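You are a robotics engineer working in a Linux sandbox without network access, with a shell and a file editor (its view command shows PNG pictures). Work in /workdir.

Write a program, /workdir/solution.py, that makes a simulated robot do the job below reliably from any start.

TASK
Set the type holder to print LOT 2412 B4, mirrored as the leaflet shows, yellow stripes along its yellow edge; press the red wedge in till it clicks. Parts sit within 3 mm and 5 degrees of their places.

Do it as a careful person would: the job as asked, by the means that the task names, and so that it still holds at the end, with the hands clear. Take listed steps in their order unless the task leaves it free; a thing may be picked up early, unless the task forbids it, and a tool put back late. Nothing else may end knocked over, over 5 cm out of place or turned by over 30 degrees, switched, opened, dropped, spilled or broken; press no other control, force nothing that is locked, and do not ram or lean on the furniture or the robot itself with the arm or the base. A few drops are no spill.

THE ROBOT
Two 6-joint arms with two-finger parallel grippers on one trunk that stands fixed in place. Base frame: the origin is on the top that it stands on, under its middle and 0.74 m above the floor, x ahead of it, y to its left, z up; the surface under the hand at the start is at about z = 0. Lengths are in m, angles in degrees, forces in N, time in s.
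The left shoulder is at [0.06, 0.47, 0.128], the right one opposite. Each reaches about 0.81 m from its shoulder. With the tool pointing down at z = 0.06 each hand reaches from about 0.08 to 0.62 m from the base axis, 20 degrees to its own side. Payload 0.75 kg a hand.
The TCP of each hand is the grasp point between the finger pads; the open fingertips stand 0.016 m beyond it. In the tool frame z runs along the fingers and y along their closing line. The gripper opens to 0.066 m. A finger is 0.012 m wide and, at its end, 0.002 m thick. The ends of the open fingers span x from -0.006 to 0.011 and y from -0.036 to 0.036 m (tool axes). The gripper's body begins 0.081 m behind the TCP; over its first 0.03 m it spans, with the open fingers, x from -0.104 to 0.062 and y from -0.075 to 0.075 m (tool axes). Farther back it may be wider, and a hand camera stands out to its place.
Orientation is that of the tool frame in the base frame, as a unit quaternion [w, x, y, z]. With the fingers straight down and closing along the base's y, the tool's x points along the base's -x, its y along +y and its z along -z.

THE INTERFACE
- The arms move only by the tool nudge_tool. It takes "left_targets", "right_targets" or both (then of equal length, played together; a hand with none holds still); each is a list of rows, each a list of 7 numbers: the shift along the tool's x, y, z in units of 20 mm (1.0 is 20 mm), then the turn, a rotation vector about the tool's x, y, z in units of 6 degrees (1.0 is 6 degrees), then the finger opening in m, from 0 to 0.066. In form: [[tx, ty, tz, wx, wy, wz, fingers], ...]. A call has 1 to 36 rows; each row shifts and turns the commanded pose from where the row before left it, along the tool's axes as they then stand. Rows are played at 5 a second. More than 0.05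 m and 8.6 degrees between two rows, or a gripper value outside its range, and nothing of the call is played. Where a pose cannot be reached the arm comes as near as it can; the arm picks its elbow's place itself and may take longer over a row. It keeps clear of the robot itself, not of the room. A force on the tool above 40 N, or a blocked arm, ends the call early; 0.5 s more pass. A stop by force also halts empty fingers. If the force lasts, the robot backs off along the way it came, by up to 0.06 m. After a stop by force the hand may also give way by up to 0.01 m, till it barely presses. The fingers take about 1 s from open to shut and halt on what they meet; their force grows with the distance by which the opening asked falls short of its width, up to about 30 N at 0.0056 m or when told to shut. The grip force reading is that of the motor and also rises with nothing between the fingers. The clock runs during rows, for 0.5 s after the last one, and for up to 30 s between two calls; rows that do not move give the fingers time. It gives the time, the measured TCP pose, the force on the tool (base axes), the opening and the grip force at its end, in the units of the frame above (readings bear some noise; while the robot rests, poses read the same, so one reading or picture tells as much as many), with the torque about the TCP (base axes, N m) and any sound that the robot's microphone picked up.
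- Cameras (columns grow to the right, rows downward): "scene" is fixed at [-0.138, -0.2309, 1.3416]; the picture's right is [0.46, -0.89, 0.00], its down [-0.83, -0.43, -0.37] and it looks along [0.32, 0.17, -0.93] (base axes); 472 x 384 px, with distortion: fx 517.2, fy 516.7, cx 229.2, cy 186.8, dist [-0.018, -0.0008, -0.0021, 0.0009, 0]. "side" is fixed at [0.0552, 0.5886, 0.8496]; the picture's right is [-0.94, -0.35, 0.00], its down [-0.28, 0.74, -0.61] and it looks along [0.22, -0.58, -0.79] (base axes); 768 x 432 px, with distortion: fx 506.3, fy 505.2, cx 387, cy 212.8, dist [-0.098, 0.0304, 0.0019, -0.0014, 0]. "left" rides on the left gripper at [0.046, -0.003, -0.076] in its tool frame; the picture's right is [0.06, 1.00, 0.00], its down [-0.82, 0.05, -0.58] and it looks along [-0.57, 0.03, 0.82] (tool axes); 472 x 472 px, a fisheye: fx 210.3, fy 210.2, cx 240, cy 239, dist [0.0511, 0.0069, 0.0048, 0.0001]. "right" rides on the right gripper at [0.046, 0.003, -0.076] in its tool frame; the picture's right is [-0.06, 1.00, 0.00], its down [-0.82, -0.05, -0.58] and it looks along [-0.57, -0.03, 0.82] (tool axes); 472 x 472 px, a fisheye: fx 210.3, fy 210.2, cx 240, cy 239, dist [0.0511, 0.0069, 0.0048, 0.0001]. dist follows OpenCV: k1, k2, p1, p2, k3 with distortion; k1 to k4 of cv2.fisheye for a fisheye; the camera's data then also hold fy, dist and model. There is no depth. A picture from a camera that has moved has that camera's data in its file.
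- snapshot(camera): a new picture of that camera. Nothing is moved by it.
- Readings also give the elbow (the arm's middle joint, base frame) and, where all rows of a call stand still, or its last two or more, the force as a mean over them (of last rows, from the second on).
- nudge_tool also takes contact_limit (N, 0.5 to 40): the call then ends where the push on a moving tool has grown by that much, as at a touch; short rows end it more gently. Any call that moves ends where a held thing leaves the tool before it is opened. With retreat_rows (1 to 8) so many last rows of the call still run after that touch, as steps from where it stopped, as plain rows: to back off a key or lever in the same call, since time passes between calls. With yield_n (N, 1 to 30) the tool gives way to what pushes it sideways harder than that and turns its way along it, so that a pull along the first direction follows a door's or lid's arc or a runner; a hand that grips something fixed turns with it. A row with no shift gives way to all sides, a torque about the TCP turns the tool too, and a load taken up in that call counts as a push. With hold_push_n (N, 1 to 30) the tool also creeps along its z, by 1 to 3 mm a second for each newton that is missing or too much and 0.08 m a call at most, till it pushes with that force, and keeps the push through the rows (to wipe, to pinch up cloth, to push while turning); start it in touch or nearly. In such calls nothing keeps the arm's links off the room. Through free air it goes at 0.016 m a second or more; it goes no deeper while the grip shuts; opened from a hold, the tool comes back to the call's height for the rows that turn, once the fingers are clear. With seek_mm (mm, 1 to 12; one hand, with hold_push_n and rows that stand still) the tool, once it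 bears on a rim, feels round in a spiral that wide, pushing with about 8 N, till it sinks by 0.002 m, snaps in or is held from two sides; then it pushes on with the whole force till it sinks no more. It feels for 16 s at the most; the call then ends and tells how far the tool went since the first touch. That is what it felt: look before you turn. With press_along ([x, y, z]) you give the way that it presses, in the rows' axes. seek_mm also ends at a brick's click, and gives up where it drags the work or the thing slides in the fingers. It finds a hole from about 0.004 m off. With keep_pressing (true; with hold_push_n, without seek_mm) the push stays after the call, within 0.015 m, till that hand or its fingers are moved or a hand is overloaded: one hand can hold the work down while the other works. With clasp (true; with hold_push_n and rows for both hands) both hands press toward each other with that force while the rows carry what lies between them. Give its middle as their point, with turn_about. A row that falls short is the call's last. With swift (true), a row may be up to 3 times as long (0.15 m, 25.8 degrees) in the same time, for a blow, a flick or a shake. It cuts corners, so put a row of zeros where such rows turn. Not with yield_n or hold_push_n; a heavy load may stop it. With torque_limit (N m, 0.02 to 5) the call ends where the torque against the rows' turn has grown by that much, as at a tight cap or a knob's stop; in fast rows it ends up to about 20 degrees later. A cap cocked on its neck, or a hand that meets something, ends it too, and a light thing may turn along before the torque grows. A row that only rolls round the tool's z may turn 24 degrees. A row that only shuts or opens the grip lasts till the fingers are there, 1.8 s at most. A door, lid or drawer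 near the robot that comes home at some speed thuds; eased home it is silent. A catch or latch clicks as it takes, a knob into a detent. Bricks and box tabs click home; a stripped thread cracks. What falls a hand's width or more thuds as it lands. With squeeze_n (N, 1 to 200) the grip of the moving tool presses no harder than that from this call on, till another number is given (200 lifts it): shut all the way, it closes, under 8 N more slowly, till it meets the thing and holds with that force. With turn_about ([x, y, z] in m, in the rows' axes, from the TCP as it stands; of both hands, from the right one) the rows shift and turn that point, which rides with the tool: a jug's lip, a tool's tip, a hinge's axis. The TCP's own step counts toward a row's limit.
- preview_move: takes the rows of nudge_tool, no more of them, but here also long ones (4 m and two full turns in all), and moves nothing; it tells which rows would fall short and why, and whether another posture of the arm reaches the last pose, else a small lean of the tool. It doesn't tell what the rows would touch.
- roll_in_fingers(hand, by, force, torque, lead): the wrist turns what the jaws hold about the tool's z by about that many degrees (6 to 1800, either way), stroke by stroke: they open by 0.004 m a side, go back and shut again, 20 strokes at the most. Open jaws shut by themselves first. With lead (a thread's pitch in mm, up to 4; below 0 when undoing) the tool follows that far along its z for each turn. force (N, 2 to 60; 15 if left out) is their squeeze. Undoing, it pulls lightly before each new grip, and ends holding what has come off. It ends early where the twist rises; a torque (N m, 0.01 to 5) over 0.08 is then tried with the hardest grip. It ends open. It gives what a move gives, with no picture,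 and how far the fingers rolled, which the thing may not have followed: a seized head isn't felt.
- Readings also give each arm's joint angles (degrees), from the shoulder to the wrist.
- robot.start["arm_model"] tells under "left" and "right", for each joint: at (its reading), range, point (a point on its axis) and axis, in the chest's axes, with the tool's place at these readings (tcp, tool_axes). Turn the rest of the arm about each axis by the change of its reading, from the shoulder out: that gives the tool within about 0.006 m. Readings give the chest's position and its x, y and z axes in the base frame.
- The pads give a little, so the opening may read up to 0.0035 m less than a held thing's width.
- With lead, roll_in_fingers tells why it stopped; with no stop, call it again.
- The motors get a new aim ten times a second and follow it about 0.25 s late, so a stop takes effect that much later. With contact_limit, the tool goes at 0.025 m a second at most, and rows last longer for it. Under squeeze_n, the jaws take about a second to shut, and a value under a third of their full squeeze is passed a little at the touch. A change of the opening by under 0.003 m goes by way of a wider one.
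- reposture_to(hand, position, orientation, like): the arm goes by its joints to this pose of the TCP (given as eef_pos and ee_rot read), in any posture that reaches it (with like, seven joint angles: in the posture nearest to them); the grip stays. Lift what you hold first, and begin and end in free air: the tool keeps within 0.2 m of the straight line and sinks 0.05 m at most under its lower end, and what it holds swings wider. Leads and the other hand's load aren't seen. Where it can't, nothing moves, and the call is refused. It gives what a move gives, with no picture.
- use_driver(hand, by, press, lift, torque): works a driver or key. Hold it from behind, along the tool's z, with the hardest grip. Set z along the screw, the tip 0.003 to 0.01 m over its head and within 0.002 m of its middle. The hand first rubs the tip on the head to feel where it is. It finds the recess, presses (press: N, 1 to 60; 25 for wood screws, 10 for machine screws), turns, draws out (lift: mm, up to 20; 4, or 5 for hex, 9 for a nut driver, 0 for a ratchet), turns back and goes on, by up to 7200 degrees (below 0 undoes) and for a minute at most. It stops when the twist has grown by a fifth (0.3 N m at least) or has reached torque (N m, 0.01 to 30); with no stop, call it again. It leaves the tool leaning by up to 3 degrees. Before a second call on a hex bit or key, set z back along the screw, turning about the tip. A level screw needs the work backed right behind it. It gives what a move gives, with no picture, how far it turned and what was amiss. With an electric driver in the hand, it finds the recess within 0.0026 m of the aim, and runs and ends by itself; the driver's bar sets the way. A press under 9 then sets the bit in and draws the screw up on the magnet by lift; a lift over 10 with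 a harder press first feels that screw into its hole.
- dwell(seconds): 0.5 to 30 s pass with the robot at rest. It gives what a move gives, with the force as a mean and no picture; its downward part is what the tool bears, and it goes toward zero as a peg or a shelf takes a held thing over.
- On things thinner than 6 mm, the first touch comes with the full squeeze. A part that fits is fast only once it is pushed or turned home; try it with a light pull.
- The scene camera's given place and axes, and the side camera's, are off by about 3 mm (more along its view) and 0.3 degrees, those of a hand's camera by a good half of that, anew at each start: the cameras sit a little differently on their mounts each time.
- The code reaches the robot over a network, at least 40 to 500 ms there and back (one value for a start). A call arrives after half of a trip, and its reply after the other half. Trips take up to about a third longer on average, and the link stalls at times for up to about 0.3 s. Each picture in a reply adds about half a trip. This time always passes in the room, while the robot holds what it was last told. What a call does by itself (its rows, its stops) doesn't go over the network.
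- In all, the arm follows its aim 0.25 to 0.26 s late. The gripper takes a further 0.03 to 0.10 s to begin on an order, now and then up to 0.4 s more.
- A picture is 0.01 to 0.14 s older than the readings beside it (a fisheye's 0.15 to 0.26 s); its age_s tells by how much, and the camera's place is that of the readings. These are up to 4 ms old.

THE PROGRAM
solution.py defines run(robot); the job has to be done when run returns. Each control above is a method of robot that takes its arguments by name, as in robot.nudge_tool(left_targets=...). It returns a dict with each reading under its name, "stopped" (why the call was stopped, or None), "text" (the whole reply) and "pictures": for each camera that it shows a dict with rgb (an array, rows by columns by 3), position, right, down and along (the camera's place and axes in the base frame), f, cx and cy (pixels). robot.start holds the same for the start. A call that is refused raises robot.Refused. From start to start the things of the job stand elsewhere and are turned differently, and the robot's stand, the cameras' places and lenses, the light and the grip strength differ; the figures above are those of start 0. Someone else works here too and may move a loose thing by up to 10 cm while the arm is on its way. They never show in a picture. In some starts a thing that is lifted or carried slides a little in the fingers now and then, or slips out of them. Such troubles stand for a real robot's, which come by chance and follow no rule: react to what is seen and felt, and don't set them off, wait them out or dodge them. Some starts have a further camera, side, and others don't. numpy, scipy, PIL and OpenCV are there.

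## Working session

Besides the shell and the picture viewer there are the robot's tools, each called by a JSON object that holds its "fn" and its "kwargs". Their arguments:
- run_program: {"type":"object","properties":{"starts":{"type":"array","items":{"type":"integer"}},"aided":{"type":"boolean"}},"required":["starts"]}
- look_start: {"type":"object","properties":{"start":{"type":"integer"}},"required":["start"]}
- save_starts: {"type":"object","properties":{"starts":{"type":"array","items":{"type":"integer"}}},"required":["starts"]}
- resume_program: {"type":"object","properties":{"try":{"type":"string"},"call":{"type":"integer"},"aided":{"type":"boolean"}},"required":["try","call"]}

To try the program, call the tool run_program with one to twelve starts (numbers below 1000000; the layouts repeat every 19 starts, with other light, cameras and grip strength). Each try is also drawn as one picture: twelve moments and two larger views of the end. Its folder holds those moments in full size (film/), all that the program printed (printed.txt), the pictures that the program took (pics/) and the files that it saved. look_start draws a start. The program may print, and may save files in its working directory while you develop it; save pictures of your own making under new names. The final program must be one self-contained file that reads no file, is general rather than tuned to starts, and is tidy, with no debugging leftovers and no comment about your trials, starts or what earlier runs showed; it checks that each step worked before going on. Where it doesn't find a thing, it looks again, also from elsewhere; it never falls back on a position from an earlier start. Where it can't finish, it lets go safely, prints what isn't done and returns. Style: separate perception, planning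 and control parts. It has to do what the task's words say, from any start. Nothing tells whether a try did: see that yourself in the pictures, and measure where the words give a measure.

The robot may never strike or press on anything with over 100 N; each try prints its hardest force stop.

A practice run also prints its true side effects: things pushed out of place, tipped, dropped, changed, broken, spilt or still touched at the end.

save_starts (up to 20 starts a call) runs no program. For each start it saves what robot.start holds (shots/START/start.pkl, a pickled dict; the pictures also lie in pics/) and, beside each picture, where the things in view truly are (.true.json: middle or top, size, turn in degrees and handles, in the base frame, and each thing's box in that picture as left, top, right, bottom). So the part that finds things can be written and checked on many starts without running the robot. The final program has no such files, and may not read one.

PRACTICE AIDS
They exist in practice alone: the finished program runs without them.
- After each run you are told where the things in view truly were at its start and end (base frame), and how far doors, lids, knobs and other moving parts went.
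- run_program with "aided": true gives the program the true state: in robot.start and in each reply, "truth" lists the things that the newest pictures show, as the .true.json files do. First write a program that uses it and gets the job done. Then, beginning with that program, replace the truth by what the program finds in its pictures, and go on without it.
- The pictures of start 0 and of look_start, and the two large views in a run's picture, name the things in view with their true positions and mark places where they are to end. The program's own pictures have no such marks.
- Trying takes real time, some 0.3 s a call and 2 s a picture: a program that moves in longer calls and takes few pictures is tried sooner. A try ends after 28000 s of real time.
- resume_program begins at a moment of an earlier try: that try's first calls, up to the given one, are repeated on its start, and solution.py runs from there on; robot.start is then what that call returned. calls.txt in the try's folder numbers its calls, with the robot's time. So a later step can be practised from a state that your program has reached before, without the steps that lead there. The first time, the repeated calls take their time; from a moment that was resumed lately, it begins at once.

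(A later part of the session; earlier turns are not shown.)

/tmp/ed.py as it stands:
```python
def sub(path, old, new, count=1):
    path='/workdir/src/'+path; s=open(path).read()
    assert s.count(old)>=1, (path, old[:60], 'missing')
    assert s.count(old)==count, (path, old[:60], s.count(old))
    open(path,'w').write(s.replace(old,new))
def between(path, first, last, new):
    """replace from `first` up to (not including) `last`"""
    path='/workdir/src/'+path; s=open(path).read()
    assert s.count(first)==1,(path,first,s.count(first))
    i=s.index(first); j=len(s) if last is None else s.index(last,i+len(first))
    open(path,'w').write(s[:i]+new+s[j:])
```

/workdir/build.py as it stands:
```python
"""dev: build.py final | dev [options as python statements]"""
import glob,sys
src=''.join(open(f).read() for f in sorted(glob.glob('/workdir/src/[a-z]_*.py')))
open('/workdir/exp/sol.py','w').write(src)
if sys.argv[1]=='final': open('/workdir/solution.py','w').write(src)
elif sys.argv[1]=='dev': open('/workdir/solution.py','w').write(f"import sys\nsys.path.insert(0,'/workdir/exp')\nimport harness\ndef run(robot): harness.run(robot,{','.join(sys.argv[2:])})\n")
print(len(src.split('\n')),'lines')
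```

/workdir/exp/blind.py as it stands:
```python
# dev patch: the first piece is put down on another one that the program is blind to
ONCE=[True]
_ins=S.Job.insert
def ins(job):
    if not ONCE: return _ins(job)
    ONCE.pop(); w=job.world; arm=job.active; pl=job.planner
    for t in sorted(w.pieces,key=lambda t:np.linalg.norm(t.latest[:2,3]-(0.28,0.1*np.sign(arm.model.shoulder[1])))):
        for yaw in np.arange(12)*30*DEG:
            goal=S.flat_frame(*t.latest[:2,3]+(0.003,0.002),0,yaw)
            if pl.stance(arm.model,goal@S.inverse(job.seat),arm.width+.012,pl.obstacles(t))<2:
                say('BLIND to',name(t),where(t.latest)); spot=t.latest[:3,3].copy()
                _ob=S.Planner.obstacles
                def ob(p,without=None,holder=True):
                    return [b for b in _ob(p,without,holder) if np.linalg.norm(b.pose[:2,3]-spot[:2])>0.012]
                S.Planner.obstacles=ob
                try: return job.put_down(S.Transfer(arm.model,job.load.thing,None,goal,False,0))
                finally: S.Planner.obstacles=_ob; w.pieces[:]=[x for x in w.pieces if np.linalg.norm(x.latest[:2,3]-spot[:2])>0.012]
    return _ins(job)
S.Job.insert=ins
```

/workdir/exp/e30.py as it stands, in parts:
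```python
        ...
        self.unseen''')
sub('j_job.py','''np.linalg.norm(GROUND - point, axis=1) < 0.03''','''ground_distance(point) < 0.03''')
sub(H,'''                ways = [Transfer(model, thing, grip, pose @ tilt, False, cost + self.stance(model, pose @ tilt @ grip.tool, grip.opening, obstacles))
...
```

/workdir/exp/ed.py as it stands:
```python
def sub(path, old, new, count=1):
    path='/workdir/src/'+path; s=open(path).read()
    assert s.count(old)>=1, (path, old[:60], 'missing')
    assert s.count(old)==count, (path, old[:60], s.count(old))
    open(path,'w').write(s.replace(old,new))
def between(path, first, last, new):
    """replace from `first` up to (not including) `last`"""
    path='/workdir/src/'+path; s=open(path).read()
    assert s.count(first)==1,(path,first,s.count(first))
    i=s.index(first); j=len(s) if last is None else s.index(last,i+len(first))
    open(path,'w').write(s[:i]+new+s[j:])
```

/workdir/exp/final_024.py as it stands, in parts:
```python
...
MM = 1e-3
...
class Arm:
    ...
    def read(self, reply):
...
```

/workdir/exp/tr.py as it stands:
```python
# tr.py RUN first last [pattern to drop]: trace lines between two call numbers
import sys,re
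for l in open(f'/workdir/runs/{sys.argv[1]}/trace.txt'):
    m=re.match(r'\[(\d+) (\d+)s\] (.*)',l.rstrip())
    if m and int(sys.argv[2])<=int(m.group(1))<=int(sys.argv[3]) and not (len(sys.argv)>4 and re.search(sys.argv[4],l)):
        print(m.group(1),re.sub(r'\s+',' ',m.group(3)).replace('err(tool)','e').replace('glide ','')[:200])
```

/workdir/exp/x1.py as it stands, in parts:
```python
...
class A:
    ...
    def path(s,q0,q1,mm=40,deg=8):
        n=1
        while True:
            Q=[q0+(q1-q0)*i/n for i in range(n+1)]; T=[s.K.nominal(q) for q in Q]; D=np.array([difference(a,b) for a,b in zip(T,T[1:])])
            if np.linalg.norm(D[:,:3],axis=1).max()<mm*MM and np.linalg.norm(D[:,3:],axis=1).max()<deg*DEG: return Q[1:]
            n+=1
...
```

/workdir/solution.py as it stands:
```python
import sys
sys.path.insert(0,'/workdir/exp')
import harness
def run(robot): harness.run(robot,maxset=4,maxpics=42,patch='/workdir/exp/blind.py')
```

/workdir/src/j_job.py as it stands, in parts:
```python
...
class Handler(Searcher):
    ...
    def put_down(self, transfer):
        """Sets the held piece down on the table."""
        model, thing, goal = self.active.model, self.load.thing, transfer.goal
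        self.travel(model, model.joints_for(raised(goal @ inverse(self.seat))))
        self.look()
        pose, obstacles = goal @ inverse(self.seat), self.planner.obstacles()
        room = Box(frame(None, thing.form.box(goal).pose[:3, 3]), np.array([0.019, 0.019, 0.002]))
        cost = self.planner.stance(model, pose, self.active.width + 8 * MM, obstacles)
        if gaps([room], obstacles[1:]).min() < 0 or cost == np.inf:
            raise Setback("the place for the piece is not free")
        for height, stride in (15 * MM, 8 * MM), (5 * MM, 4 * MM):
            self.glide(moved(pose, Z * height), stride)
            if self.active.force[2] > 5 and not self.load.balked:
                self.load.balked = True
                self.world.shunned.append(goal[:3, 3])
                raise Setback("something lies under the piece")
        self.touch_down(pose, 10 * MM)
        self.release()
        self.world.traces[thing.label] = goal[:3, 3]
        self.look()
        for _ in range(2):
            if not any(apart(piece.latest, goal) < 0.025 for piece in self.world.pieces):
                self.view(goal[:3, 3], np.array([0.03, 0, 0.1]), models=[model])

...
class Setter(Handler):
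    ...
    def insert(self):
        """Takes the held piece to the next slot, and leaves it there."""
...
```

```bash
cd /workdir && python3 exp/tr.py 028_start1015 50 130 ' pick z| rise | approach' | cut -c1-150 | head -50; echo; python3 exp/tr.py 028_start107 56 85 ' pick z| rise | approach' | cut -c1-150 | head -30
```

```text
53 look#24 as_pla r [469 -456 24] d=1.8/0.43 L
56 look#25 as_pla r [470 -454 24] d=1.7/0.41 L
59 look#26 as_pla r [471 -455 26] d=1.7/0.39 L
60  fingers 0 -> 26.7
60 forget L [471.0 -454.6 -0.1 -158.3]
61 BLIND to 4 [207.4 -94.9 0.2 -4.3]
63 look#27 put_do r [214 -97 90] d=0.7/0.25 4,2,space,wedge,space H[301.7 -84.1 -0.0 -89.4] load seat[0.4 0.4 25.7] p0 inH[11.5 -87.6 63.9 88.6] err[1
64  put_down z=40.7 e [-2.2 4.8 -9.9 -0.9 -0.9 -0.3] F [-1.2 -3.1 30.2] w 26.7
64 PRINT Trying again: something lies under the piece
71 look#28 put_do r [161 -81 86] d=0.8/0.25 2,space H[302.1 -84.4 -0.0 -89.2] load seat[0.3 0.1 26.3] p1 inH[-5.3 -141.3 59.2 88.9] err[1.6 -1.4 2.2] 
72  put_down z=41.3 e [1.7 -0.3 2.6 0.0 0.1 -0.4] F [-0.3 1.3 1.1] w 26.7
73  put_down z=31.3 e [-0.9 -0.1 -0.3 0.1 -0.1 0.2] F [0.4 0.9 1.8] w 26.7
74  touch_down z=25.5 e [-0.9 1.6 -3.0 -0.3 -0.2 0.2] F [1.2 -1.0 13.6] w 26.7
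75  fingers 37 -> 36.8
77 look#29 put_do r [159 -79 86] d=0.8/0.23 2,space,4,L H[302.2 -84.6 -0.0 -89.1]
77 == advance 0 [] real 248s cpu 43s
79 pick L [162.3 -78.4 0.9 -2.0] right lean 0 swing 0 open 42 cost 0.0 -> slot
82 look#30 as_pla r [158 -78 51] d=0.6/0.27 2,space,wedge,space,4,L
87 look#31 as_pla r [159 -77 28] d=0.6/0.26 2,wedge,4,L
89  fingers 0 -> 26.7
89 forget L [162.4 -77.9 1.1 -0.7]
92 look#32 look_a r [304 -157 84] d=0.6/0.21 H[301.8 -84.5 0.0 -88.9] load seat[3.9 0.0 25.9] p0 inH[76.5 0.7 57.6 0.2] err[0.5 0.7 0.6] tilt 0/1
93  insert z=69.9 e [-0.1 0.3 0.5 -0.4 -0.0 0.2] F [-0.6 0.5 1.5] w 26.7
94  insert z=61.9 e [0.4 -0.4 0.2 -0.0 0.2 0.5] F [0.8 1.7 1.6] w 26.7
95  insert z=54.9 e [-0.3 0.1 -0.3 0.0 -0.1 0.1] F [0.7 1.2 1.1] w 26.7
96 look#33 look_a r [303 -159 55] d=0.6/0.20 wedge H[301.7 -84.3 0.0 -88.9] load seat[3.8 0.1 25.7] p0 inH[78.6 -0.2 29.0 -0.5] err[0.7 0.8 0.0] tilt 
97  enter_channel z=49.2 e [1.2 0.4 0.0 0.2 -0.3 0.3] F [0.7 -0.1 0.8] w 26.7
98  lower z=42.7 e [-1.1 -0.3 0.0 0.1 0.1 -0.1] F [-1.3 -2.6 1.4] w 26.7
99  enter_channel z=40.5 e [-0.9 0.3 -1.1 0.1 -0.0 -0.1] F [0.3 0.8 1.9] w 26.7
100  lower z=40.5 e [-1.0 0.5 -0.7 0.0 -0.1 0.1] F [0.9 2.6 -1.4] w 26.7
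101 look#34 look_a r [303 -163 41] d=0.5/0.18 wedge H[301.6 -84.1 0.0 -88.9] load seat[4.1 0.1 25.8] p0 inH[83.0 -0.1 15.6 -0.3] err[1.0 0.9 0.6] tilt
102  touch_down z=39.0 e [1.3 -0.2 -1.3 -0.2 -0.0 -0.2] F [-1.6 -2.9 7.5] w 26.7
103  fingers 37 -> 36.5
104 == advance 1 [0.0] real 308s cpu 49s
105 look#35 check_ r [303 -163 85] d=0.5/0.18 H[301.8 -84.6 0.0 -88.9]
105  row + [-0.5]
107 look#36 view r [301 -125 122] d=0.5/0.23 4,4 H[301.6 -84.3 0.0 -89.0]

57 look#26 as_pla r [187 -314 27] d=1.1/0.20 L,wedge
58  fingers 0 -> 26.8
58 forget L [187.9 -317.4 0.9 -67.7]
59 BLIND to 3 [285.7 -132.5 4.7 -89.2]
61 look#27 put_do r [286 -129 77] d=0.6/0.21 5,wedge H[314.5 50.4 0.0 -57.3] load seat[3.2 0.5 26.2] p0 inH[138.4 -119.0 50.9 56.7] err[1.7 1.0 0.9] t
62  put_down z=41.2 e [1.3 0.1 -11.9 1.0 0.7 -0.3] F [-3.2 -5.6 24.6] w 26.8
62 PRINT Trying again: something lies under the piece
66 look#28 put_do r [178 -178 87] d=0.7/0.21 2 load seat[3.1 0.5 25.4] p1
67  put_down z=40.4 e [-0.8 -0.1 2.9 -0.4 -0.1 -0.2] F [0.1 1.0 1.9] w 26.8
68  put_down z=30.4 e [-0.5 1.2 -0.4 -0.1 -0.0 0.3] F [0.3 0.6 1.9] w 26.8
69  touch_down z=24.6 e [0.4 0.3 -1.7 0.3 0.1 0.3] F [-1.2 -0.1 6.0] w 26.8
70  fingers 37 -> 36.9
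72 look#29 put_do r [177 -180 88] d=0.7/0.21 2,L
72 == advance 0 [] real 240s cpu 41s
72 pick L [180.2 -179.9 1.0 -0.8] right lean 0 swing 0 open 42 cost 0.0 -> slot
75 look#30 as_pla r [176 -181 51] d=0.7/0.20 2,L
79 look#31 as_pla r [177 -181 27] d=0.7/0.20 2,L
80  fingers 0 -> 26.8
80 forget L [180.4 -180.3 1.0 -0.5]
83 look#32 look_a r [354 -12 76] d=0.5/0.18 2,3 H[314.2 50.3 0.0 -57.2] load seat[3.5 0.5 26.8] p0 inH[77.4 -0.8 49.4 0.0] err[-0.1 0.8 -0.6] tilt 1/1
84  insert z=70.8 e [0.6 -0.0 2.4 -0.7 -0.1 0.0] F [3.9 5.4 0.1] w 26.8
85  insert z=62.8 e [1.0 0.1 0.8 0.1 0.3 0.1] F [3.2 6.1 -0.4] w 26.8
```

```bash
cd /workdir && python3 - <<'EOF'
import sys; sys.path.insert(0,'exp')
from ed import *
sub('j_job.py','for height, stride in (15 * MM, 8 * MM), (5 * MM, 4 * MM):','for height, stride in np.array([(19, 8), (12, 4), (5, 4)]) * MM:')
sub('j_job.py','''        """Sets the held piece down on the table."""''','''        """Sets the held piece down on the table. If it touches early at a second place too, it hangs lower than thought."""''')
EOF
python3 build.py final && cp solution.py exp/final_029.py && cp -r src src_bak7 && awk 'length>130' solution.py | wc -l && python3 -c "import ast;ast.parse(open('solution.py').read())" && grep -nE "open\(|pickle|truth|import " solution.py; grep -niE "#.*(trial|start [0-9]|run [0-9]|debug|todo)" solution.py; sed -n 1,30p solution.py; diff exp/final_024.py solution.py | grep -c '^[<>]'
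```

```text
2399 lines
0
10:import copy
11:import itertools
12:import math
13:import re
14:from dataclasses import dataclass, field, replace
16:import cv2
17:import numpy as np
18:from scipy.spatial.transform import Rotation
"""Sets the type holder to print LOT 2412 B4, and locks the row with the red wedge.

Perception fits boxes to the hand cameras' pictures, reads the glyphs and calibrates the arms on what they see.
Planning chooses grips, places, viewpoints and routes. Control carries them out and checks each step.

A piece's frame lies in the middle of its foot, with x across its face and y from the stripe to the glyph's head.
The holder's frame lies under the middle of its channel, with the row starting at +x and the yellow edge at -y.
"""

import copy
import itertools
import math
import re
from dataclasses import dataclass, field, replace

import cv2
import numpy as np
from scipy.spatial.transform import Rotation

MM = 1e-3
DEG = np.pi / 180
X, Y, Z = np.eye(3)
IDENTITY, HALF_TURN = np.eye(4), np.diag([-1.0, -1.0, 1.0, 1.0])


# ---------------------------------------------------------------- geometry

def turn(vector):
    """Rotation matrix of a rotation vector."""
    return cv2.Rodrigues(np.asarray(vector, float))[0]
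31
```

{"fn": "run_program", "kwargs": {"starts": [1019,1020,1021,1022,1023,1024,1025,1026,1027,1028,1029,1030]}}

```text
start 1019: the program ran to its end; ended at 2137 s after 1073 calls; force stops 0; side effects: none; picture: runs/029_start1019/film.png
truly, at the start (base frame, m): type holder middle [0.342, 0.068, 0.011], turned -57.0 degrees; letter l type middle [0.183, -0.319, 0.011], turned -68.0 degrees; letter o type middle [0.485, 0.32, 0.011], turned 55.0 degrees; letter t type middle [0.452, 0.252, 0.011], turned -8.0 degrees; brass space middle [0.122, 0.155, 0.009], turned -146.0 degrees; figure two type middle [0.206, -0.098, 0.011], turned 10.0 degrees; figure four type middle [0.188, 0.024, 0.011], turned -29.0 degrees; figure one type middle [0.213, 0.487, 0.011], turned -178.0 degrees; figure two type middle [0.436, -0.218, 0.011], turned 85.0 degrees; brass space middle [0.225, 0.333, 0.009], turned -170.0 degrees; letter b type middle [0.133, 0.269, 0.011], turned -127.0 degrees; figure four type middle [0.474, -0.172, 0.011], turned 94.0 degrees; lock wedge middle [0.103, -0.109, 0.013], turned -4.0 degrees; figure three type middle [0.281, -0.135, 0.016], turned -90.0 degrees; type case middle [0.312, -0.195, 0.005], turned -90.0 degrees; figure five type middle [0.281, -0.215, 0.016], turned -90.0 degrees
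truly, at the end (base frame, m): type holder middle [0.342, 0.068, 0.011], turned -57.0 degrees; letter l type middle [0.355, -0.022, 0.025], turned -57.0 degrees; letter o type middle [0.346, -0.009, 0.025], turned -57.0 degrees; letter t type middle [0.338, 0.005, 0.025], turned -57.0 degrees; brass space middle [0.331, 0.016, 0.023], turned 123.0 degrees; figure two type middle [0.206, -0.098, 0.011], turned 10.0 degrees; figure four type middle [0.315, 0.04, 0.025], turned -57.0 degrees; figure one type middle [0.213, 0.487, 0.011], turned -178.0 degrees; figure two type middle [0.324, 0.027, 0.025], turned -57.0 degrees; brass space middle [0.225, 0.333, 0.009], turned -170.0 degrees; letter b type middle [0.133, 0.269, 0.011], turned -127.0 degrees; figure four type middle [0.474, -0.172, 0.011], turned 94.0 degrees; lock wedge middle [0.103, -0.109, 0.013], turned -4.0 degrees; figure seven type middle [0.343, 0.295, 0.016], turned -90.0 degrees; type case middle [0.312, 0.315, 0.005], turned -90.0 degrees; figure eight type middle [0.281, 0.255, 0.016], turned -90.0 degrees
Trying again: the grip does not have the piece's width
Trying again: no way to move '1'
Trying again: no way to move '1'
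Trying again: no way to move '1'
Trying again: no way to move '1'
Trying again: no way to move '1'
Trying again: no way to move '1'
Trying again: no way to move '1'
Trying again: no way to move '1'
Trying again: no way to move '1'
Trying again: no way to move '1'
Stopped: too many steps have failed
Not done: '1' is not set, '2' is not set, 'space' is not set, 'B' is not set, '4' is not set, 'wedge' is not set, the wedge has not clicked

start 1020: the program ran to its end; ended at 954 s after 511 calls; force stops 0; side effects: none; picture: runs/029_start1020/film.png
truly, at the start (base frame, m): type holder middle [0.188, -0.054, 0.011], turned 173.0 degrees; letter l type middle [0.445, -0.231, 0.008], turned -174.0 degrees; letter o type middle [0.192, 0.084, 0.011], turned 173.0 degrees; letter t type middle [0.19, 0.13, 0.011], turned -116.0 degrees; brass space middle [0.434, -0.129, 0.009], turned 7.0 degrees; figure two type middle [0.23, -0.519, 0.011], turned 103.0 degrees; figure four type middle [0.376, -0.157, 0.011], turned 155.0 degrees; figure one type middle [0.314, 0.329, 0.011], turned 110.0 degrees; figure two type middle [0.379, -0.377, 0.016], turned -130.0 degrees; brass space middle [0.196, 0.212, 0.009], turned 174.0 degrees; letter b type middle [0.433, 0.143, 0.011], turned 107.0 degrees; figure four type middle [0.36, -0.09, 0.011], turned 153.0 degrees; lock wedge middle [0.187, -0.309, 0.013], turned -50.0 degrees; figure eight type middle [0.281, 0.105, 0.016], turned -90.0 degrees; figure seven type middle [0.343, 0.145, 0.016], turned -90.0 degrees; type case middle [0.312, 0.165, 0.005], turned -90.0 degrees
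truly, at the end (base frame, m): type holder middle [0.188, -0.054, 0.011], turned 173.0 degrees; letter l type middle [0.11, -0.008, 0.025], turned 173.0 degrees; letter o type middle [0.126, -0.01, 0.025], turned 173.0 degrees; letter t type middle [0.142, -0.012, 0.025], turned 173.0 degrees; brass space middle [0.228, -0.021, 0.023], turned 173.0 degrees; figure two type middle [0.216, -0.02, 0.025], turned 173.0 degrees; figure four type middle [0.257, -0.024, 0.025], turned 173.0 degrees; figure one type middle [0.2, -0.018, 0.025], turned 173.0 degrees; figure two type middle [0.168, -0.014, 0.025], turned 173.0 degrees; brass space middle [0.155, -0.013, 0.023], turned 173.0 degrees; letter b type middle [0.241, -0.023, 0.025], turned 173.0 degrees; figure four type middle [0.184, -0.016, 0.025], turned 173.0 degrees; lock wedge middle [0.275, -0.027, 0.027], turned -7.0 degrees; figure five type middle [0.313, -0.319, 0.016], turned -90.0 degrees; type case middle [0.344, -0.299, 0.005], turned -90.0 degrees; figure three type middle [0.313, -0.239, 0.016], turned -90.0 degrees
Done: the row is set and the wedge has clicked.

start 1021: the program ran to its end; ended at 928 s after 553 calls; force stops 0; side effects: none; picture: runs/029_start1021/film.png
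truly, at the start (base frame, m): type holder middle [0.334, 0.01, 0.011], turned -90.0 degrees; letter l type middle [0.184, -0.052, 0.011], turned -22.0 degrees; letter o type middle [0.418, 0.162, 0.008], turned -155.0 degrees; letter t type middle [0.088, 0.141, 0.011], turned 4.0 degrees; brass space middle [0.231, 0.062, 0.009], turned -142.0 degrees; figure two type middle [0.422, -0.172, 0.011], turned -65.0 degrees; figure four type middle [0.16, -0.347, 0.011], turned 92.0 degrees; figure one type middle [0.095, 0.068, 0.011], turned 84.0 degrees; figure two type middle [0.201, -0.124, 0.011], turned -2.0 degrees; brass space middle [0.17, 0.02, 0.009], turned -119.0 degrees; letter b type middle [0.241, 0.422, 0.011], turned 91.0 degrees; figure four type middle [0.357, -0.19, 0.016], turned -54.0 degrees; lock wedge middle [0.432, -0.032, 0.013], turned -177.0 degrees; figure eight type middle [0.281, 0.205, 0.016], turned -90.0 degrees; figure seven type middle [0.343, 0.245, 0.016], turned -90.0 degrees; figure three type middle [0.281, -0.185, 0.016], turned -90.0 degrees
truly, at the end (base frame, m): type holder middle [0.334, 0.01, 0.011], turned -90.0 degrees; letter l type middle [0.297, -0.073, 0.025], turned -90.0 degrees; letter o type middle [0.297, -0.057, 0.025], turned -90.0 degrees; letter t type middle [0.297, -0.041, 0.025], turned -90.0 degrees; brass space middle [0.297, -0.028, 0.023], turned 90.0 degrees; figure two type middle [0.297, 0.033, 0.025], turned -90.0 degrees; figure four type middle [0.297, 0.075, 0.025], turned -90.0 degrees; figure one type middle [0.297, 0.017, 0.025], turned -90.0 degrees; figure two type middle [0.297, -0.015, 0.025], turned -90.0 degrees; brass space middle [0.297, 0.046, 0.023], turned 90.0 degrees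; letter b type middle [0.297, 0.059, 0.025], turned -90.0 degrees; figure four type middle [0.297, 0.001, 0.025], turned -90.0 degrees; lock wedge middle [0.297, 0.093, 0.027], turned -90.0 degrees; figure five type middle [0.281, -0.265, 0.016], turned -90.0 degrees; type case middle [0.312, 0.265, 0.005], turned -90.0 degrees; figure seven type middle [0.343, 0.245, 0.016], turned -90.0 degrees
Done: the row is set and the wedge has clicked.

start 1022: the program ran to its end; ended at 714 s after 382 calls; force stops 0; side effects: none; picture: runs/029_start1022/film.png
truly, at the start (base frame, m): type holder middle [0.335, -0.09, 0.011], turned -90.0 degrees; letter l type middle [0.202, -0.106, 0.011], turned 14.0 degrees; letter o type middle [0.367, 0.102, 0.016], turned 26.0 degrees; letter t type middle [0.124, 0.305, 0.011], turned 113.0 degrees; brass space middle [0.325, 0.313, 0.009], turned 128.0 degrees; figure two type middle [0.46, -0.231, 0.011], turned 104.0 degrees; figure four type middle [0.499, -0.42, 0.011], turned 128.0 degrees; figure one type middle [0.237, -0.004, 0.011], turned -150.0 degrees; figure two type middle [0.431, -0.127, 0.011], turned -62.0 degrees; brass space middle [0.512, 0.165, 0.009], turned 109.0 degrees; letter b type middle [0.435, 0.141, 0.011], turned -169.0 degrees; figure four type middle [0.436, -0.024, 0.011], turned -73.0 degrees; lock wedge middle [0.197, -0.426, 0.013], turned -153.0 degrees; figure seven type middle [0.343, 0.145, 0.016], turned -90.0 degrees; figure eight type middle [0.281, 0.105, 0.016], turned -90.0 degrees; type case middle [0.312, 0.165, 0.005], turned -90.0 degrees
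truly, at the end (base frame, m): type holder middle [0.335, -0.09, 0.011], turned -90.0 degrees; letter l type middle [0.297, -0.173, 0.025], turned -90.0 degrees; letter o type middle [0.297, -0.157, 0.025], turned -90.0 degrees; letter t type middle [0.297, -0.141, 0.025], turned -90.0 degrees; brass space middle [0.297, -0.128, 0.023], turned -90.0 degrees; figure two type middle [0.297, -0.067, 0.025], turned -90.0 degrees; figure four type middle [0.297, -0.099, 0.025], turned -90.0 degrees; figure one type middle [0.297, -0.083, 0.025], turned -90.0 degrees; figure two type middle [0.297, -0.115, 0.025], turned -90.0 degrees; brass space middle [0.297, -0.054, 0.023], turned 90.0 degrees; letter b type middle [0.297, -0.041, 0.025], turned -90.0 degrees; figure four type middle [0.297, -0.025, 0.025], turned -90.0 degrees; lock wedge middle [0.297, -0.007, 0.027], turned 91.0 degrees; figure five type middle [0.281, -0.365, 0.016], turned -90.0 degrees; type case middle [0.312, -0.345, 0.005], turned -90.0 degrees; figure three type middle [0.281, -0.285, 0.016], turned -90.0 degrees
Done: the row is set and the wedge has clicked.

start 1023: the program ran to its end; ended at 656 s after 351 calls; force stops 0; side effects: none; picture: runs/029_start1023/film.png
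truly, at the start (base frame, m): type holder middle [0.165, -0.017, 0.011], turned 92.0 degrees; letter l type middle [0.393, 0.121, 0.011], turned -99.0 degrees; letter o type middle [0.197, 0.134, 0.011], turned -72.0 degrees; letter t type middle [0.431, 0.274, 0.011], turned -32.0 degrees; brass space middle [0.344, 0.06, 0.009], turned 150.0 degrees; figure two type middle [0.343, -0.031, 0.011], turned -115.0 degrees; figure four type middle [0.427, -0.226, 0.011], turned 117.0 degrees; figure one type middle [0.169, 0.285, 0.011], turned -141.0 degrees; figure two type middle [0.439, -0.312, 0.011], turned 30.0 degrees; brass space middle [0.109, 0.129, 0.009], turned 102.0 degrees; letter b type middle [0.384, 0.013, 0.011], turned 64.0 degrees; figure four type middle [0.304, -0.099, 0.011], turned 145.0 degrees; lock wedge middle [0.17, -0.173, 0.013], turned -134.0 degrees; figure three type middle [0.281, -0.185, 0.016], turned -90.0 degrees; figure eight type middle [0.281, 0.205, 0.016], turned -90.0 degrees; figure seven type middle [0.343, 0.245, 0.016], turned -90.0 degrees
truly, at the end (base frame, m): type holder middle [0.165, -0.017, 0.011], turned 92.0 degrees; letter l type middle [0.199, 0.067, 0.025], turned 92.0 degrees; letter o type middle [0.199, 0.051, 0.025], turned 92.0 degrees; letter t type middle [0.2, 0.035, 0.025], turned 92.0 degrees; brass space middle [0.201, 0.022, 0.023], turned 92.0 degrees; figure two type middle [0.201, 0.009, 0.025], turned 92.0 degrees; figure four type middle [0.205, -0.081, 0.025], turned 92.0 degrees; figure one type middle [0.202, -0.023, 0.025], turned 92.0 degrees; figure two type middle [0.203, -0.039, 0.025], turned 92.0 degrees; brass space middle [0.203, -0.052, 0.023], turned 92.0 degrees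; letter b type middle [0.204, -0.065, 0.025], turned 92.0 degrees; figure four type middle [0.202, -0.007, 0.025], turned 92.0 degrees; lock wedge middle [0.206, -0.098, 0.027], turned -88.0 degrees; figure five type middle [0.281, -0.265, 0.016], turned -90.0 degrees; type case middle [0.312, 0.265, 0.005], turned -90.0 degrees; figure seven type middle [0.343, 0.245, 0.016], turned -90.0 degrees
Done: the row is set and the wedge has clicked.

start 1024: the program ran to its end; ended at 1374 s after 605 calls; force stops 0; side effects: none; picture: runs/029_start1024/film.png
truly, at the start (base frame, m): type holder middle [0.226, 0.002, 0.011], turned -87.0 degrees; letter l type middle [0.329, -0.092, 0.011], turned 54.0 degrees; letter o type middle [0.26, 0.423, 0.011], turned -119.0 degrees; letter t type middle [0.032, 0.126, 0.011], turned 77.0 degrees; brass space middle [0.347, 0.169, 0.009], turned -169.0 degrees; figure two type middle [0.26, -0.258, 0.016], turned 31.0 degrees; figure four type middle [0.329, 0.048, 0.011], turned -14.0 degrees; figure one type middle [0.363, 0.096, 0.011], turned 6.0 degrees; figure two type middle [0.092, -0.343, 0.011], turned -176.0 degrees; brass space middle [0.099, -0.02, 0.009], turned 107.0 degrees; letter b type middle [0.065, 0.181, 0.011], turned 148.0 degrees; figure four type middle [0.425, -0.308, 0.011], turned -140.0 degrees; lock wedge middle [0.347, -0.199, 0.013], turned -45.0 degrees; leaflet middle [0.5, 0.026, 0.133], turned -88.0 degrees; figure seven type middle [0.243, 0.245, 0.016], turned -90.0 degrees; figure eight type middle [0.181, 0.205, 0.016], turned -90.0 degrees
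truly, at the end (base frame, m): type holder middle [0.226, 0.002, 0.011], turned -87.0 degrees; letter l type middle [0.194, -0.083, 0.025], turned -87.0 degrees; letter o type middle [0.193, -0.067, 0.025], turned -87.0 degrees; letter t type middle [0.192, -0.051, 0.025], turned -87.0 degrees; brass space middle [0.191, -0.038, 0.023], turned 93.0 degrees; figure two type middle [0.191, -0.025, 0.025], turned -87.0 degrees; figure four type middle [0.329, 0.048, 0.011], turned -14.0 degrees; figure one type middle [0.189, 0.008, 0.025], turned -87.0 degrees; figure two type middle [0.188, 0.026, 0.025], turned -86.0 degrees; brass space middle [0.239, -0.015, 0.005], turned -105.0 degrees; letter b type middle [0.065, 0.181, 0.011], turned 148.0 degrees; figure four type middle [0.189, -0.009, 0.025], turned -87.0 degrees; lock wedge middle [0.347, -0.199, 0.013], turned -45.0 degrees; desk calendar middle [0.547, -0.43, 0.065], turned -105.0 degrees; pen pot middle [0.557, 0.43, 0.049], turned -90.0 degrees; figure seven type middle [0.243, 0.245, 0.016], turned -90.0 degrees
Trying again: the piece has left the fingers
Trying again: the right arm did not get there (stopped in row 1 (right hand): the held thing left the tool; the commanded pose is now the measured one)
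Trying again: the piece has left the fingers
Stopped: no 'space' is to be found
Not done: 'space' is not set, 'B' is not set, '4' is not set, 'wedge' is not set, the wedge has not clicked

start 1025: the program ran to its end; ended at 879 s after 444 calls; force stops 0; side effects: none; picture: runs/029_start1025/film.png
truly, at the start (base frame, m): type holder middle [0.311, 0.022, 0.011], turned -95.0 degrees; letter l type middle [0.113, -0.076, 0.011], turned 97.0 degrees; letter o type middle [0.163, 0.192, 0.011], turned 116.0 degrees; letter t type middle [0.498, 0.286, 0.011], turned 100.0 degrees; brass space middle [0.211, -0.003, 0.009], turned 12.0 degrees; figure two type middle [0.145, 0.03, 0.011], turned 90.0 degrees; figure four type middle [0.41, -0.365, 0.011], turned -170.0 degrees; figure one type middle [0.488, 0.235, 0.011], turned 152.0 degrees; figure two type middle [0.112, -0.311, 0.011], turned 79.0 degrees; brass space middle [0.088, 0.117, 0.009], turned 60.0 degrees; letter b type middle [0.082, 0.354, 0.011], turned 69.0 degrees; figure four type middle [0.28, -0.115, 0.011], turned -105.0 degrees; lock wedge middle [0.084, -0.136, 0.013], turned 126.0 degrees; type case middle [0.262, -0.245, 0.005], turned -90.0 degrees; figure three type middle [0.231, -0.185, 0.016], turned -90.0 degrees; leaflet middle [0.534, -0.079, 0.133], turned -93.0 degrees
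truly, at the end (base frame, m): type holder middle [0.311, 0.021, 0.011], turned -95.0 degrees; letter l type middle [0.267, -0.058, 0.025], turned -95.0 degrees; letter o type middle [0.268, -0.042, 0.025], turned -95.0 degrees; letter t type middle [0.269, -0.026, 0.025], turned -95.0 degrees; brass space middle [0.27, -0.013, 0.023], turned -95.0 degrees; figure two type middle [0.271, 0.0, 0.025], turned -95.0 degrees; figure four type middle [0.278, 0.089, 0.025], turned -95.0 degrees; figure one type middle [0.274, 0.032, 0.025], turned -95.0 degrees; figure two type middle [0.275, 0.048, 0.025], turned -95.0 degrees; brass space middle [0.276, 0.06, 0.023], turned 85.0 degrees; letter b type middle [0.277, 0.073, 0.025], turned -95.0 degrees; figure four type middle [0.273, 0.016, 0.025], turned -95.0 degrees; lock wedge middle [0.28, 0.107, 0.027], turned 85.0 degrees; figure five type middle [0.231, -0.265, 0.016], turned -90.0 degrees; type case middle [0.257, 0.251, 0.005], turned -89.0 degrees; figure seven type middle [0.289, 0.232, 0.016], turned -89.0 degrees
Trying again: the fingers do not get round the piece
Done: the row is set and the wedge has clicked.

start 1026: the program ran to its end; ended at 761 s after 370 calls; force stops 0; side effects: none; picture: runs/029_start1026/film.png
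truly, at the start (base frame, m): type holder middle [0.285, -0.04, 0.011], turned -90.0 degrees; letter l type middle [0.034, -0.108, 0.011], turned 39.0 degrees; letter o type middle [0.032, 0.159, 0.011], turned 46.0 degrees; letter t type middle [0.492, 0.275, 0.011], turned -134.0 degrees; brass space middle [0.107, 0.14, 0.009], turned 82.0 degrees; figure two type middle [0.336, -0.19, 0.011], turned -111.0 degrees; figure four type middle [0.182, -0.097, 0.011], turned 58.0 degrees; figure one type middle [0.426, 0.372, 0.011], turned -110.0 degrees; figure two type middle [0.162, 0.0, 0.011], turned 155.0 degrees; brass space middle [0.444, 0.221, 0.009], turned 109.0 degrees; letter b type middle [0.143, 0.08, 0.011], turned -50.0 degrees; figure four type middle [0.378, 0.021, 0.011], turned 142.0 degrees; lock wedge middle [0.3, -0.325, 0.018], turned -104.0 degrees; leaflet middle [0.537, -0.055, 0.133], turned -81.0 degrees; figure seven type middle [0.293, 0.195, 0.016], turned -90.0 degrees; figure eight type middle [0.231, 0.155, 0.016], turned -90.0 degrees
truly, at the end (base frame, m): type holder middle [0.285, -0.04, 0.011], turned -90.0 degrees; letter l type middle [0.247, -0.123, 0.025], turned -90.0 degrees; letter o type middle [0.247, -0.107, 0.025], turned -90.0 degrees; letter t type middle [0.247, -0.091, 0.025], turned -90.0 degrees; brass space middle [0.247, -0.078, 0.023], turned 90.0 degrees; figure two type middle [0.247, -0.065, 0.025], turned -90.0 degrees; figure four type middle [0.247, -0.049, 0.025], turned -90.0 degrees; figure one type middle [0.247, -0.033, 0.025], turned -90.0 degrees; figure two type middle [0.247, -0.017, 0.025], turned -90.0 degrees; brass space middle [0.247, -0.004, 0.023], turned 90.0 degrees; letter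 b type middle [0.247, 0.009, 0.025], turned -90.0 degrees; figure four type middle [0.247, 0.025, 0.025], turned -90.0 degrees; lock wedge middle [0.247, 0.043, 0.027], turned 90.0 degrees; figure five type middle [0.223, -0.357, 0.016], turned -85.0 degrees; type case middle [0.253, -0.334, 0.005], turned -85.0 degrees; figure three type middle [0.217, -0.277, 0.016], turned -85.0 degrees
Done: the row is set and the wedge has clicked.

start 1027: the program ran to its end; ended at 1103 s after 596 calls; force stops 0; side effects: none; picture: runs/029_start1027/film.png
truly, at the start (base frame, m): type holder middle [0.346, 0.077, 0.011], turned 98.0 degrees; letter l type middle [0.38, -0.178, 0.011], turned 156.0 degrees; letter o type middle [0.245, 0.494, 0.011], turned -166.0 degrees; letter t type middle [0.407, 0.384, 0.011], turned -139.0 degrees; brass space middle [0.208, 0.155, 0.009], turned -88.0 degrees; figure two type middle [0.128, -0.023, 0.011], turned -101.0 degrees; figure four type middle [0.338, -0.383, 0.011], turned 121.0 degrees; figure one type middle [0.05, 0.241, 0.011], turned 138.0 degrees; figure two type middle [0.011, -0.09, 0.011], turned -131.0 degrees; brass space middle [0.283, 0.244, 0.014], turned 70.0 degrees; letter b type middle [0.17, 0.047, 0.011], turned -13.0 degrees; figure four type middle [0.41, -0.07, 0.011], turned 73.0 degrees; lock wedge middle [0.046, -0.278, 0.013], turned 67.0 degrees; figure three type middle [0.231, -0.135, 0.016], turned -90.0 degrees; type case middle [0.262, -0.195, 0.005], turned -90.0 degrees; figure five type middle [0.231, -0.215, 0.016], turned -90.0 degrees
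truly, at the end (base frame, m): type holder middle [0.346, 0.077, 0.011], turned 99.0 degrees; letter l type middle [0.371, 0.164, 0.025], turned 99.0 degrees; letter o type middle [0.373, 0.148, 0.025], turned 99.0 degrees; letter t type middle [0.376, 0.133, 0.025], turned 99.0 degrees; brass space middle [0.378, 0.12, 0.023], turned -81.0 degrees; figure two type middle [0.38, 0.107, 0.025], turned 99.0 degrees; figure four type middle [0.382, 0.091, 0.025], turned 99.0 degrees; figure one type middle [0.384, 0.075, 0.025], turned 99.0 degrees; figure two type middle [0.387, 0.059, 0.025], turned 99.0 degrees; brass space middle [0.389, 0.047, 0.023], turned -81.0 degrees; letter b type middle [0.391, 0.034, 0.025], turned 99.0 degrees; figure four type middle [0.393, 0.018, 0.025], turned 99.0 degrees; lock wedge middle [0.396, 0.001, 0.027], turned 98.0 degrees; type case middle [0.273, 0.309, 0.005], turned -93.0 degrees; figure seven type middle [0.303, 0.287, 0.016], turned -93.0 degrees; figure eight type middle [0.239, 0.25, 0.016], turned -93.0 degrees
Trying again: the piece does not go into the holder
Setting '4' anew
Done: the row is set and the wedge has clicked.

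start 1028: the program ran to its end; ended at 787 s after 484 calls; force stops 0; side effects: none; picture: runs/029_start1028/film.png
truly, at the start (base frame, m): type holder middle [0.256, -0.063, 0.011], turned -6.0 degrees; letter l type middle [0.257, -0.172, 0.011], turned 68.0 degrees; letter o type middle [0.175, 0.206, 0.011], turned -5.0 degrees; letter t type middle [0.112, -0.035, 0.011], turned -82.0 degrees; brass space middle [0.109, 0.29, 0.009], turned -169.0 degrees; figure two type middle [0.305, -0.47, 0.011], turned -93.0 degrees; figure four type middle [0.324, -0.265, 0.016], turned 161.0 degrees; figure one type middle [0.315, 0.049, 0.011], turned 148.0 degrees; figure two type middle [0.429, -0.299, 0.011], turned -108.0 degrees; brass space middle [0.202, 0.119, 0.009], turned -129.0 degrees; letter b type middle [0.477, 0.233, 0.011], turned -34.0 degrees; figure four type middle [0.079, -0.228, 0.011], turned -75.0 degrees; lock wedge middle [0.419, -0.159, 0.013], turned -68.0 degrees; figure eight type middle [0.281, 0.105, 0.016], turned -90.0 degrees; figure seven type middle [0.343, 0.145, 0.016], turned -90.0 degrees; type case middle [0.312, 0.165, 0.005], turned -90.0 degrees
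truly, at the end (base frame, m): type holder middle [0.256, -0.063, 0.011], turned -6.0 degrees; letter l type middle [0.334, -0.109, 0.025], turned -6.0 degrees; letter o type middle [0.318, -0.107, 0.025], turned -6.0 degrees; letter t type middle [0.302, -0.105, 0.025], turned -6.0 degrees; brass space middle [0.29, -0.104, 0.023], turned 174.0 degrees; figure two type middle [0.277, -0.103, 0.025], turned -6.0 degrees; figure four type middle [0.187, -0.092, 0.025], turned -6.0 degrees; figure one type middle [0.245, -0.099, 0.025], turned -6.0 degrees; figure two type middle [0.229, -0.097, 0.025], turned -6.0 degrees; brass space middle [0.215, -0.096, 0.023], turned 174.0 degrees; letter b type middle [0.202, -0.094, 0.025], turned -6.0 degrees; figure four type middle [0.261, -0.101, 0.025], turned -6.0 degrees; lock wedge middle [0.17, -0.091, 0.027], turned -6.0 degrees; figure five type middle [0.27, -0.354, 0.016], turned -94.0 degrees; type case middle [0.302, -0.336, 0.005], turned -94.0 degrees; figure three type middle [0.276, -0.274, 0.016], turned -94.0 degrees
Done: the row is set and the wedge has clicked.

start 1029: the program ran to its end; ended at 798 s after 441 calls; force stops 0; side effects: none; picture: runs/029_start1029/film.png
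truly, at the start (base frame, m): type holder middle [0.377, 0.019, 0.011], turned 90.0 degrees; letter l type middle [0.171, -0.05, 0.011], turned 171.0 degrees; letter o type middle [0.276, 0.051, 0.011], turned 99.0 degrees; letter t type middle [0.481, 0.269, 0.011], turned 136.0 degrees; brass space middle [0.441, 0.375, 0.009], turned -110.0 degrees; figure two type middle [0.48, -0.092, 0.011], turned 113.0 degrees; figure four type middle [0.433, -0.359, 0.011], turned 87.0 degrees; figure one type middle [0.377, 0.451, 0.011], turned 43.0 degrees; figure two type middle [0.299, -0.442, 0.011], turned 115.0 degrees; brass space middle [0.218, 0.084, 0.009], turned 176.0 degrees; letter b type middle [0.107, 0.302, 0.011], turned -66.0 degrees; figure four type middle [0.169, -0.125, 0.011], turned 37.0 degrees; lock wedge middle [0.433, -0.313, 0.013], turned 179.0 degrees; figure eight type middle [0.281, 0.205, 0.016], turned -90.0 degrees; figure seven type middle [0.343, 0.245, 0.016], turned -90.0 degrees; figure three type middle [0.281, -0.185, 0.016], turned -90.0 degrees
truly, at the end (base frame, m): type holder middle [0.377, 0.019, 0.011], turned 90.0 degrees; letter l type middle [0.414, 0.102, 0.025], turned 90.0 degrees; letter o type middle [0.414, 0.086, 0.025], turned 90.0 degrees; letter t type middle [0.414, 0.07, 0.025], turned 90.0 degrees; brass space middle [0.414, -0.017, 0.023], turned -90.0 degrees; figure two type middle [0.414, 0.044, 0.025], turned 90.0 degrees; figure four type middle [0.415, -0.046, 0.025], turned 90.0 degrees; figure one type middle [0.415, 0.012, 0.025], turned 90.0 degrees; figure two type middle [0.415, -0.004, 0.025], turned 90.0 degrees; brass space middle [0.414, 0.057, 0.023], turned -90.0 degrees; letter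 b type middle [0.415, -0.03, 0.025], turned 90.0 degrees; figure four type middle [0.414, 0.028, 0.025], turned 90.0 degrees; lock wedge middle [0.415, -0.064, 0.027], turned -90.0 degrees; figure five type middle [0.281, -0.265, 0.016], turned -90.0 degrees; type case middle [0.312, 0.265, 0.005], turned -90.0 degrees; figure seven type middle [0.343, 0.245, 0.016], turned -90.0 degrees
Done: the row is set and the wedge has clicked.

start 1030: the program ran to its end; ended at 720 s after 401 calls; force stops 0; side effects: none; picture: runs/029_start1030/film.png
truly, at the start (base frame, m): type holder middle [0.327, 0.011, 0.011], turned -90.0 degrees; letter l type middle [0.317, -0.417, 0.011], turned 166.0 degrees; letter o type middle [0.433, 0.298, 0.011], turned 148.0 degrees; letter t type middle [0.215, 0.114, 0.011], turned -115.0 degrees; brass space middle [0.143, 0.004, 0.009], turned -85.0 degrees; figure two type middle [0.187, 0.041, 0.011], turned -84.0 degrees; figure four type middle [0.415, -0.125, 0.011], turned -144.0 degrees; figure one type middle [0.221, 0.408, 0.011], turned 30.0 degrees; figure two type middle [0.44, -0.335, 0.011], turned 78.0 degrees; brass space middle [0.418, 0.148, 0.009], turned 94.0 degrees; letter b type middle [0.431, 0.071, 0.011], turned -78.0 degrees; figure four type middle [0.463, -0.197, 0.011], turned 162.0 degrees; lock wedge middle [0.198, -0.353, 0.013], turned -152.0 degrees; figure three type middle [0.281, -0.185, 0.016], turned -90.0 degrees; type case middle [0.312, -0.245, 0.005], turned -90.0 degrees; figure five type middle [0.281, -0.265, 0.016], turned -90.0 degrees
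truly, at the end (base frame, m): type holder middle [0.327, 0.011, 0.011], turned -90.0 degrees; letter l type middle [0.289, -0.072, 0.025], turned -90.0 degrees; letter o type middle [0.289, -0.056, 0.025], turned -90.0 degrees; letter t type middle [0.289, -0.04, 0.025], turned -90.0 degrees; brass space middle [0.289, -0.027, 0.023], turned 90.0 degrees; figure two type middle [0.289, -0.014, 0.025], turned -90.0 degrees; figure four type middle [0.29, 0.076, 0.025], turned -90.0 degrees; figure one type middle [0.289, 0.018, 0.025], turned -90.0 degrees; figure two type middle [0.289, 0.034, 0.025], turned -90.0 degrees; brass space middle [0.289, 0.047, 0.023], turned -90.0 degrees; letter b type middle [0.29, 0.06, 0.025], turned -90.0 degrees; figure four type middle [0.289, 0.002, 0.025], turned -90.0 degrees; lock wedge middle [0.289, 0.094, 0.027], turned -90.0 degrees; figure five type middle [0.281, -0.265, 0.016], turned -90.0 degrees; type case middle [0.312, 0.265, 0.005], turned -90.0 degrees; figure seven type middle [0.343, 0.245, 0.016], turned -90.0 degrees
Done: the row is set and the wedge has clicked.
```

```bash
cd /workdir && cmp solution.py exp/final_029.py && echo same && cat exp/pp.py && ls runs/029_start1019 runs/029_start1019/pics | head -20 && ls runs/029_start1019/pics | wc -l && sed -n 1,6p runs/029_start1019/calls.txt | cut -c1-250
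```

```text
same
# pp.py RUN first last [step]: pictures of a run's pics folder (by snapshot ordinal) side by side
import sys,glob,cv2,numpy as np,os
run=sys.argv[1]; fs=sorted((f for f in glob.glob(f'/workdir/runs/{run}/pics/*.png') if not os.path.basename(f).startswith('000')),key=lambda f:int(os.path.basename(f).split('_')[0]))
calls=[l.split() for l in open(f'/workdir/runs/{run}/calls.txt') if 'snapshot' in l]
T=[]
for c in sys.argv[2:]:
    i=[k for k,x in enumerate(calls) if int(x[0])>=int(c)][0]
    im=cv2.imread(fs[i])[0:380,20:460].copy(); cv2.putText(im,f'{calls[i][0]} {calls[i][1]}s',(3,20),0,.6,(0,255,0),2); T.append(im)
n=4 if len(T)>6 else 3
while len(T)%n: T.append(T[0]*0)
cv2.imwrite('/workdir/v/a.png',np.vstack([np.hstack(T[i:i+n]) for i in range(0,len(T),n)]))
runs/029_start1019:
calls.txt
film
film.png
pics
printed.txt
solution.py

runs/029_start1019/pics:
000_left.json
000_left.png
000_right.json
000_right.png
000_scene.json
000_scene.png
000_side.json
000_side.png
004_left.json
004_left.png
007_left.json
632
1 8.7 s nudge_tool
2 12.2 s nudge_tool
3 12.4 s snapshot
4 20.0 s nudge_tool
5 20.2 s snapshot
6 28.3 s nudge_tool
```

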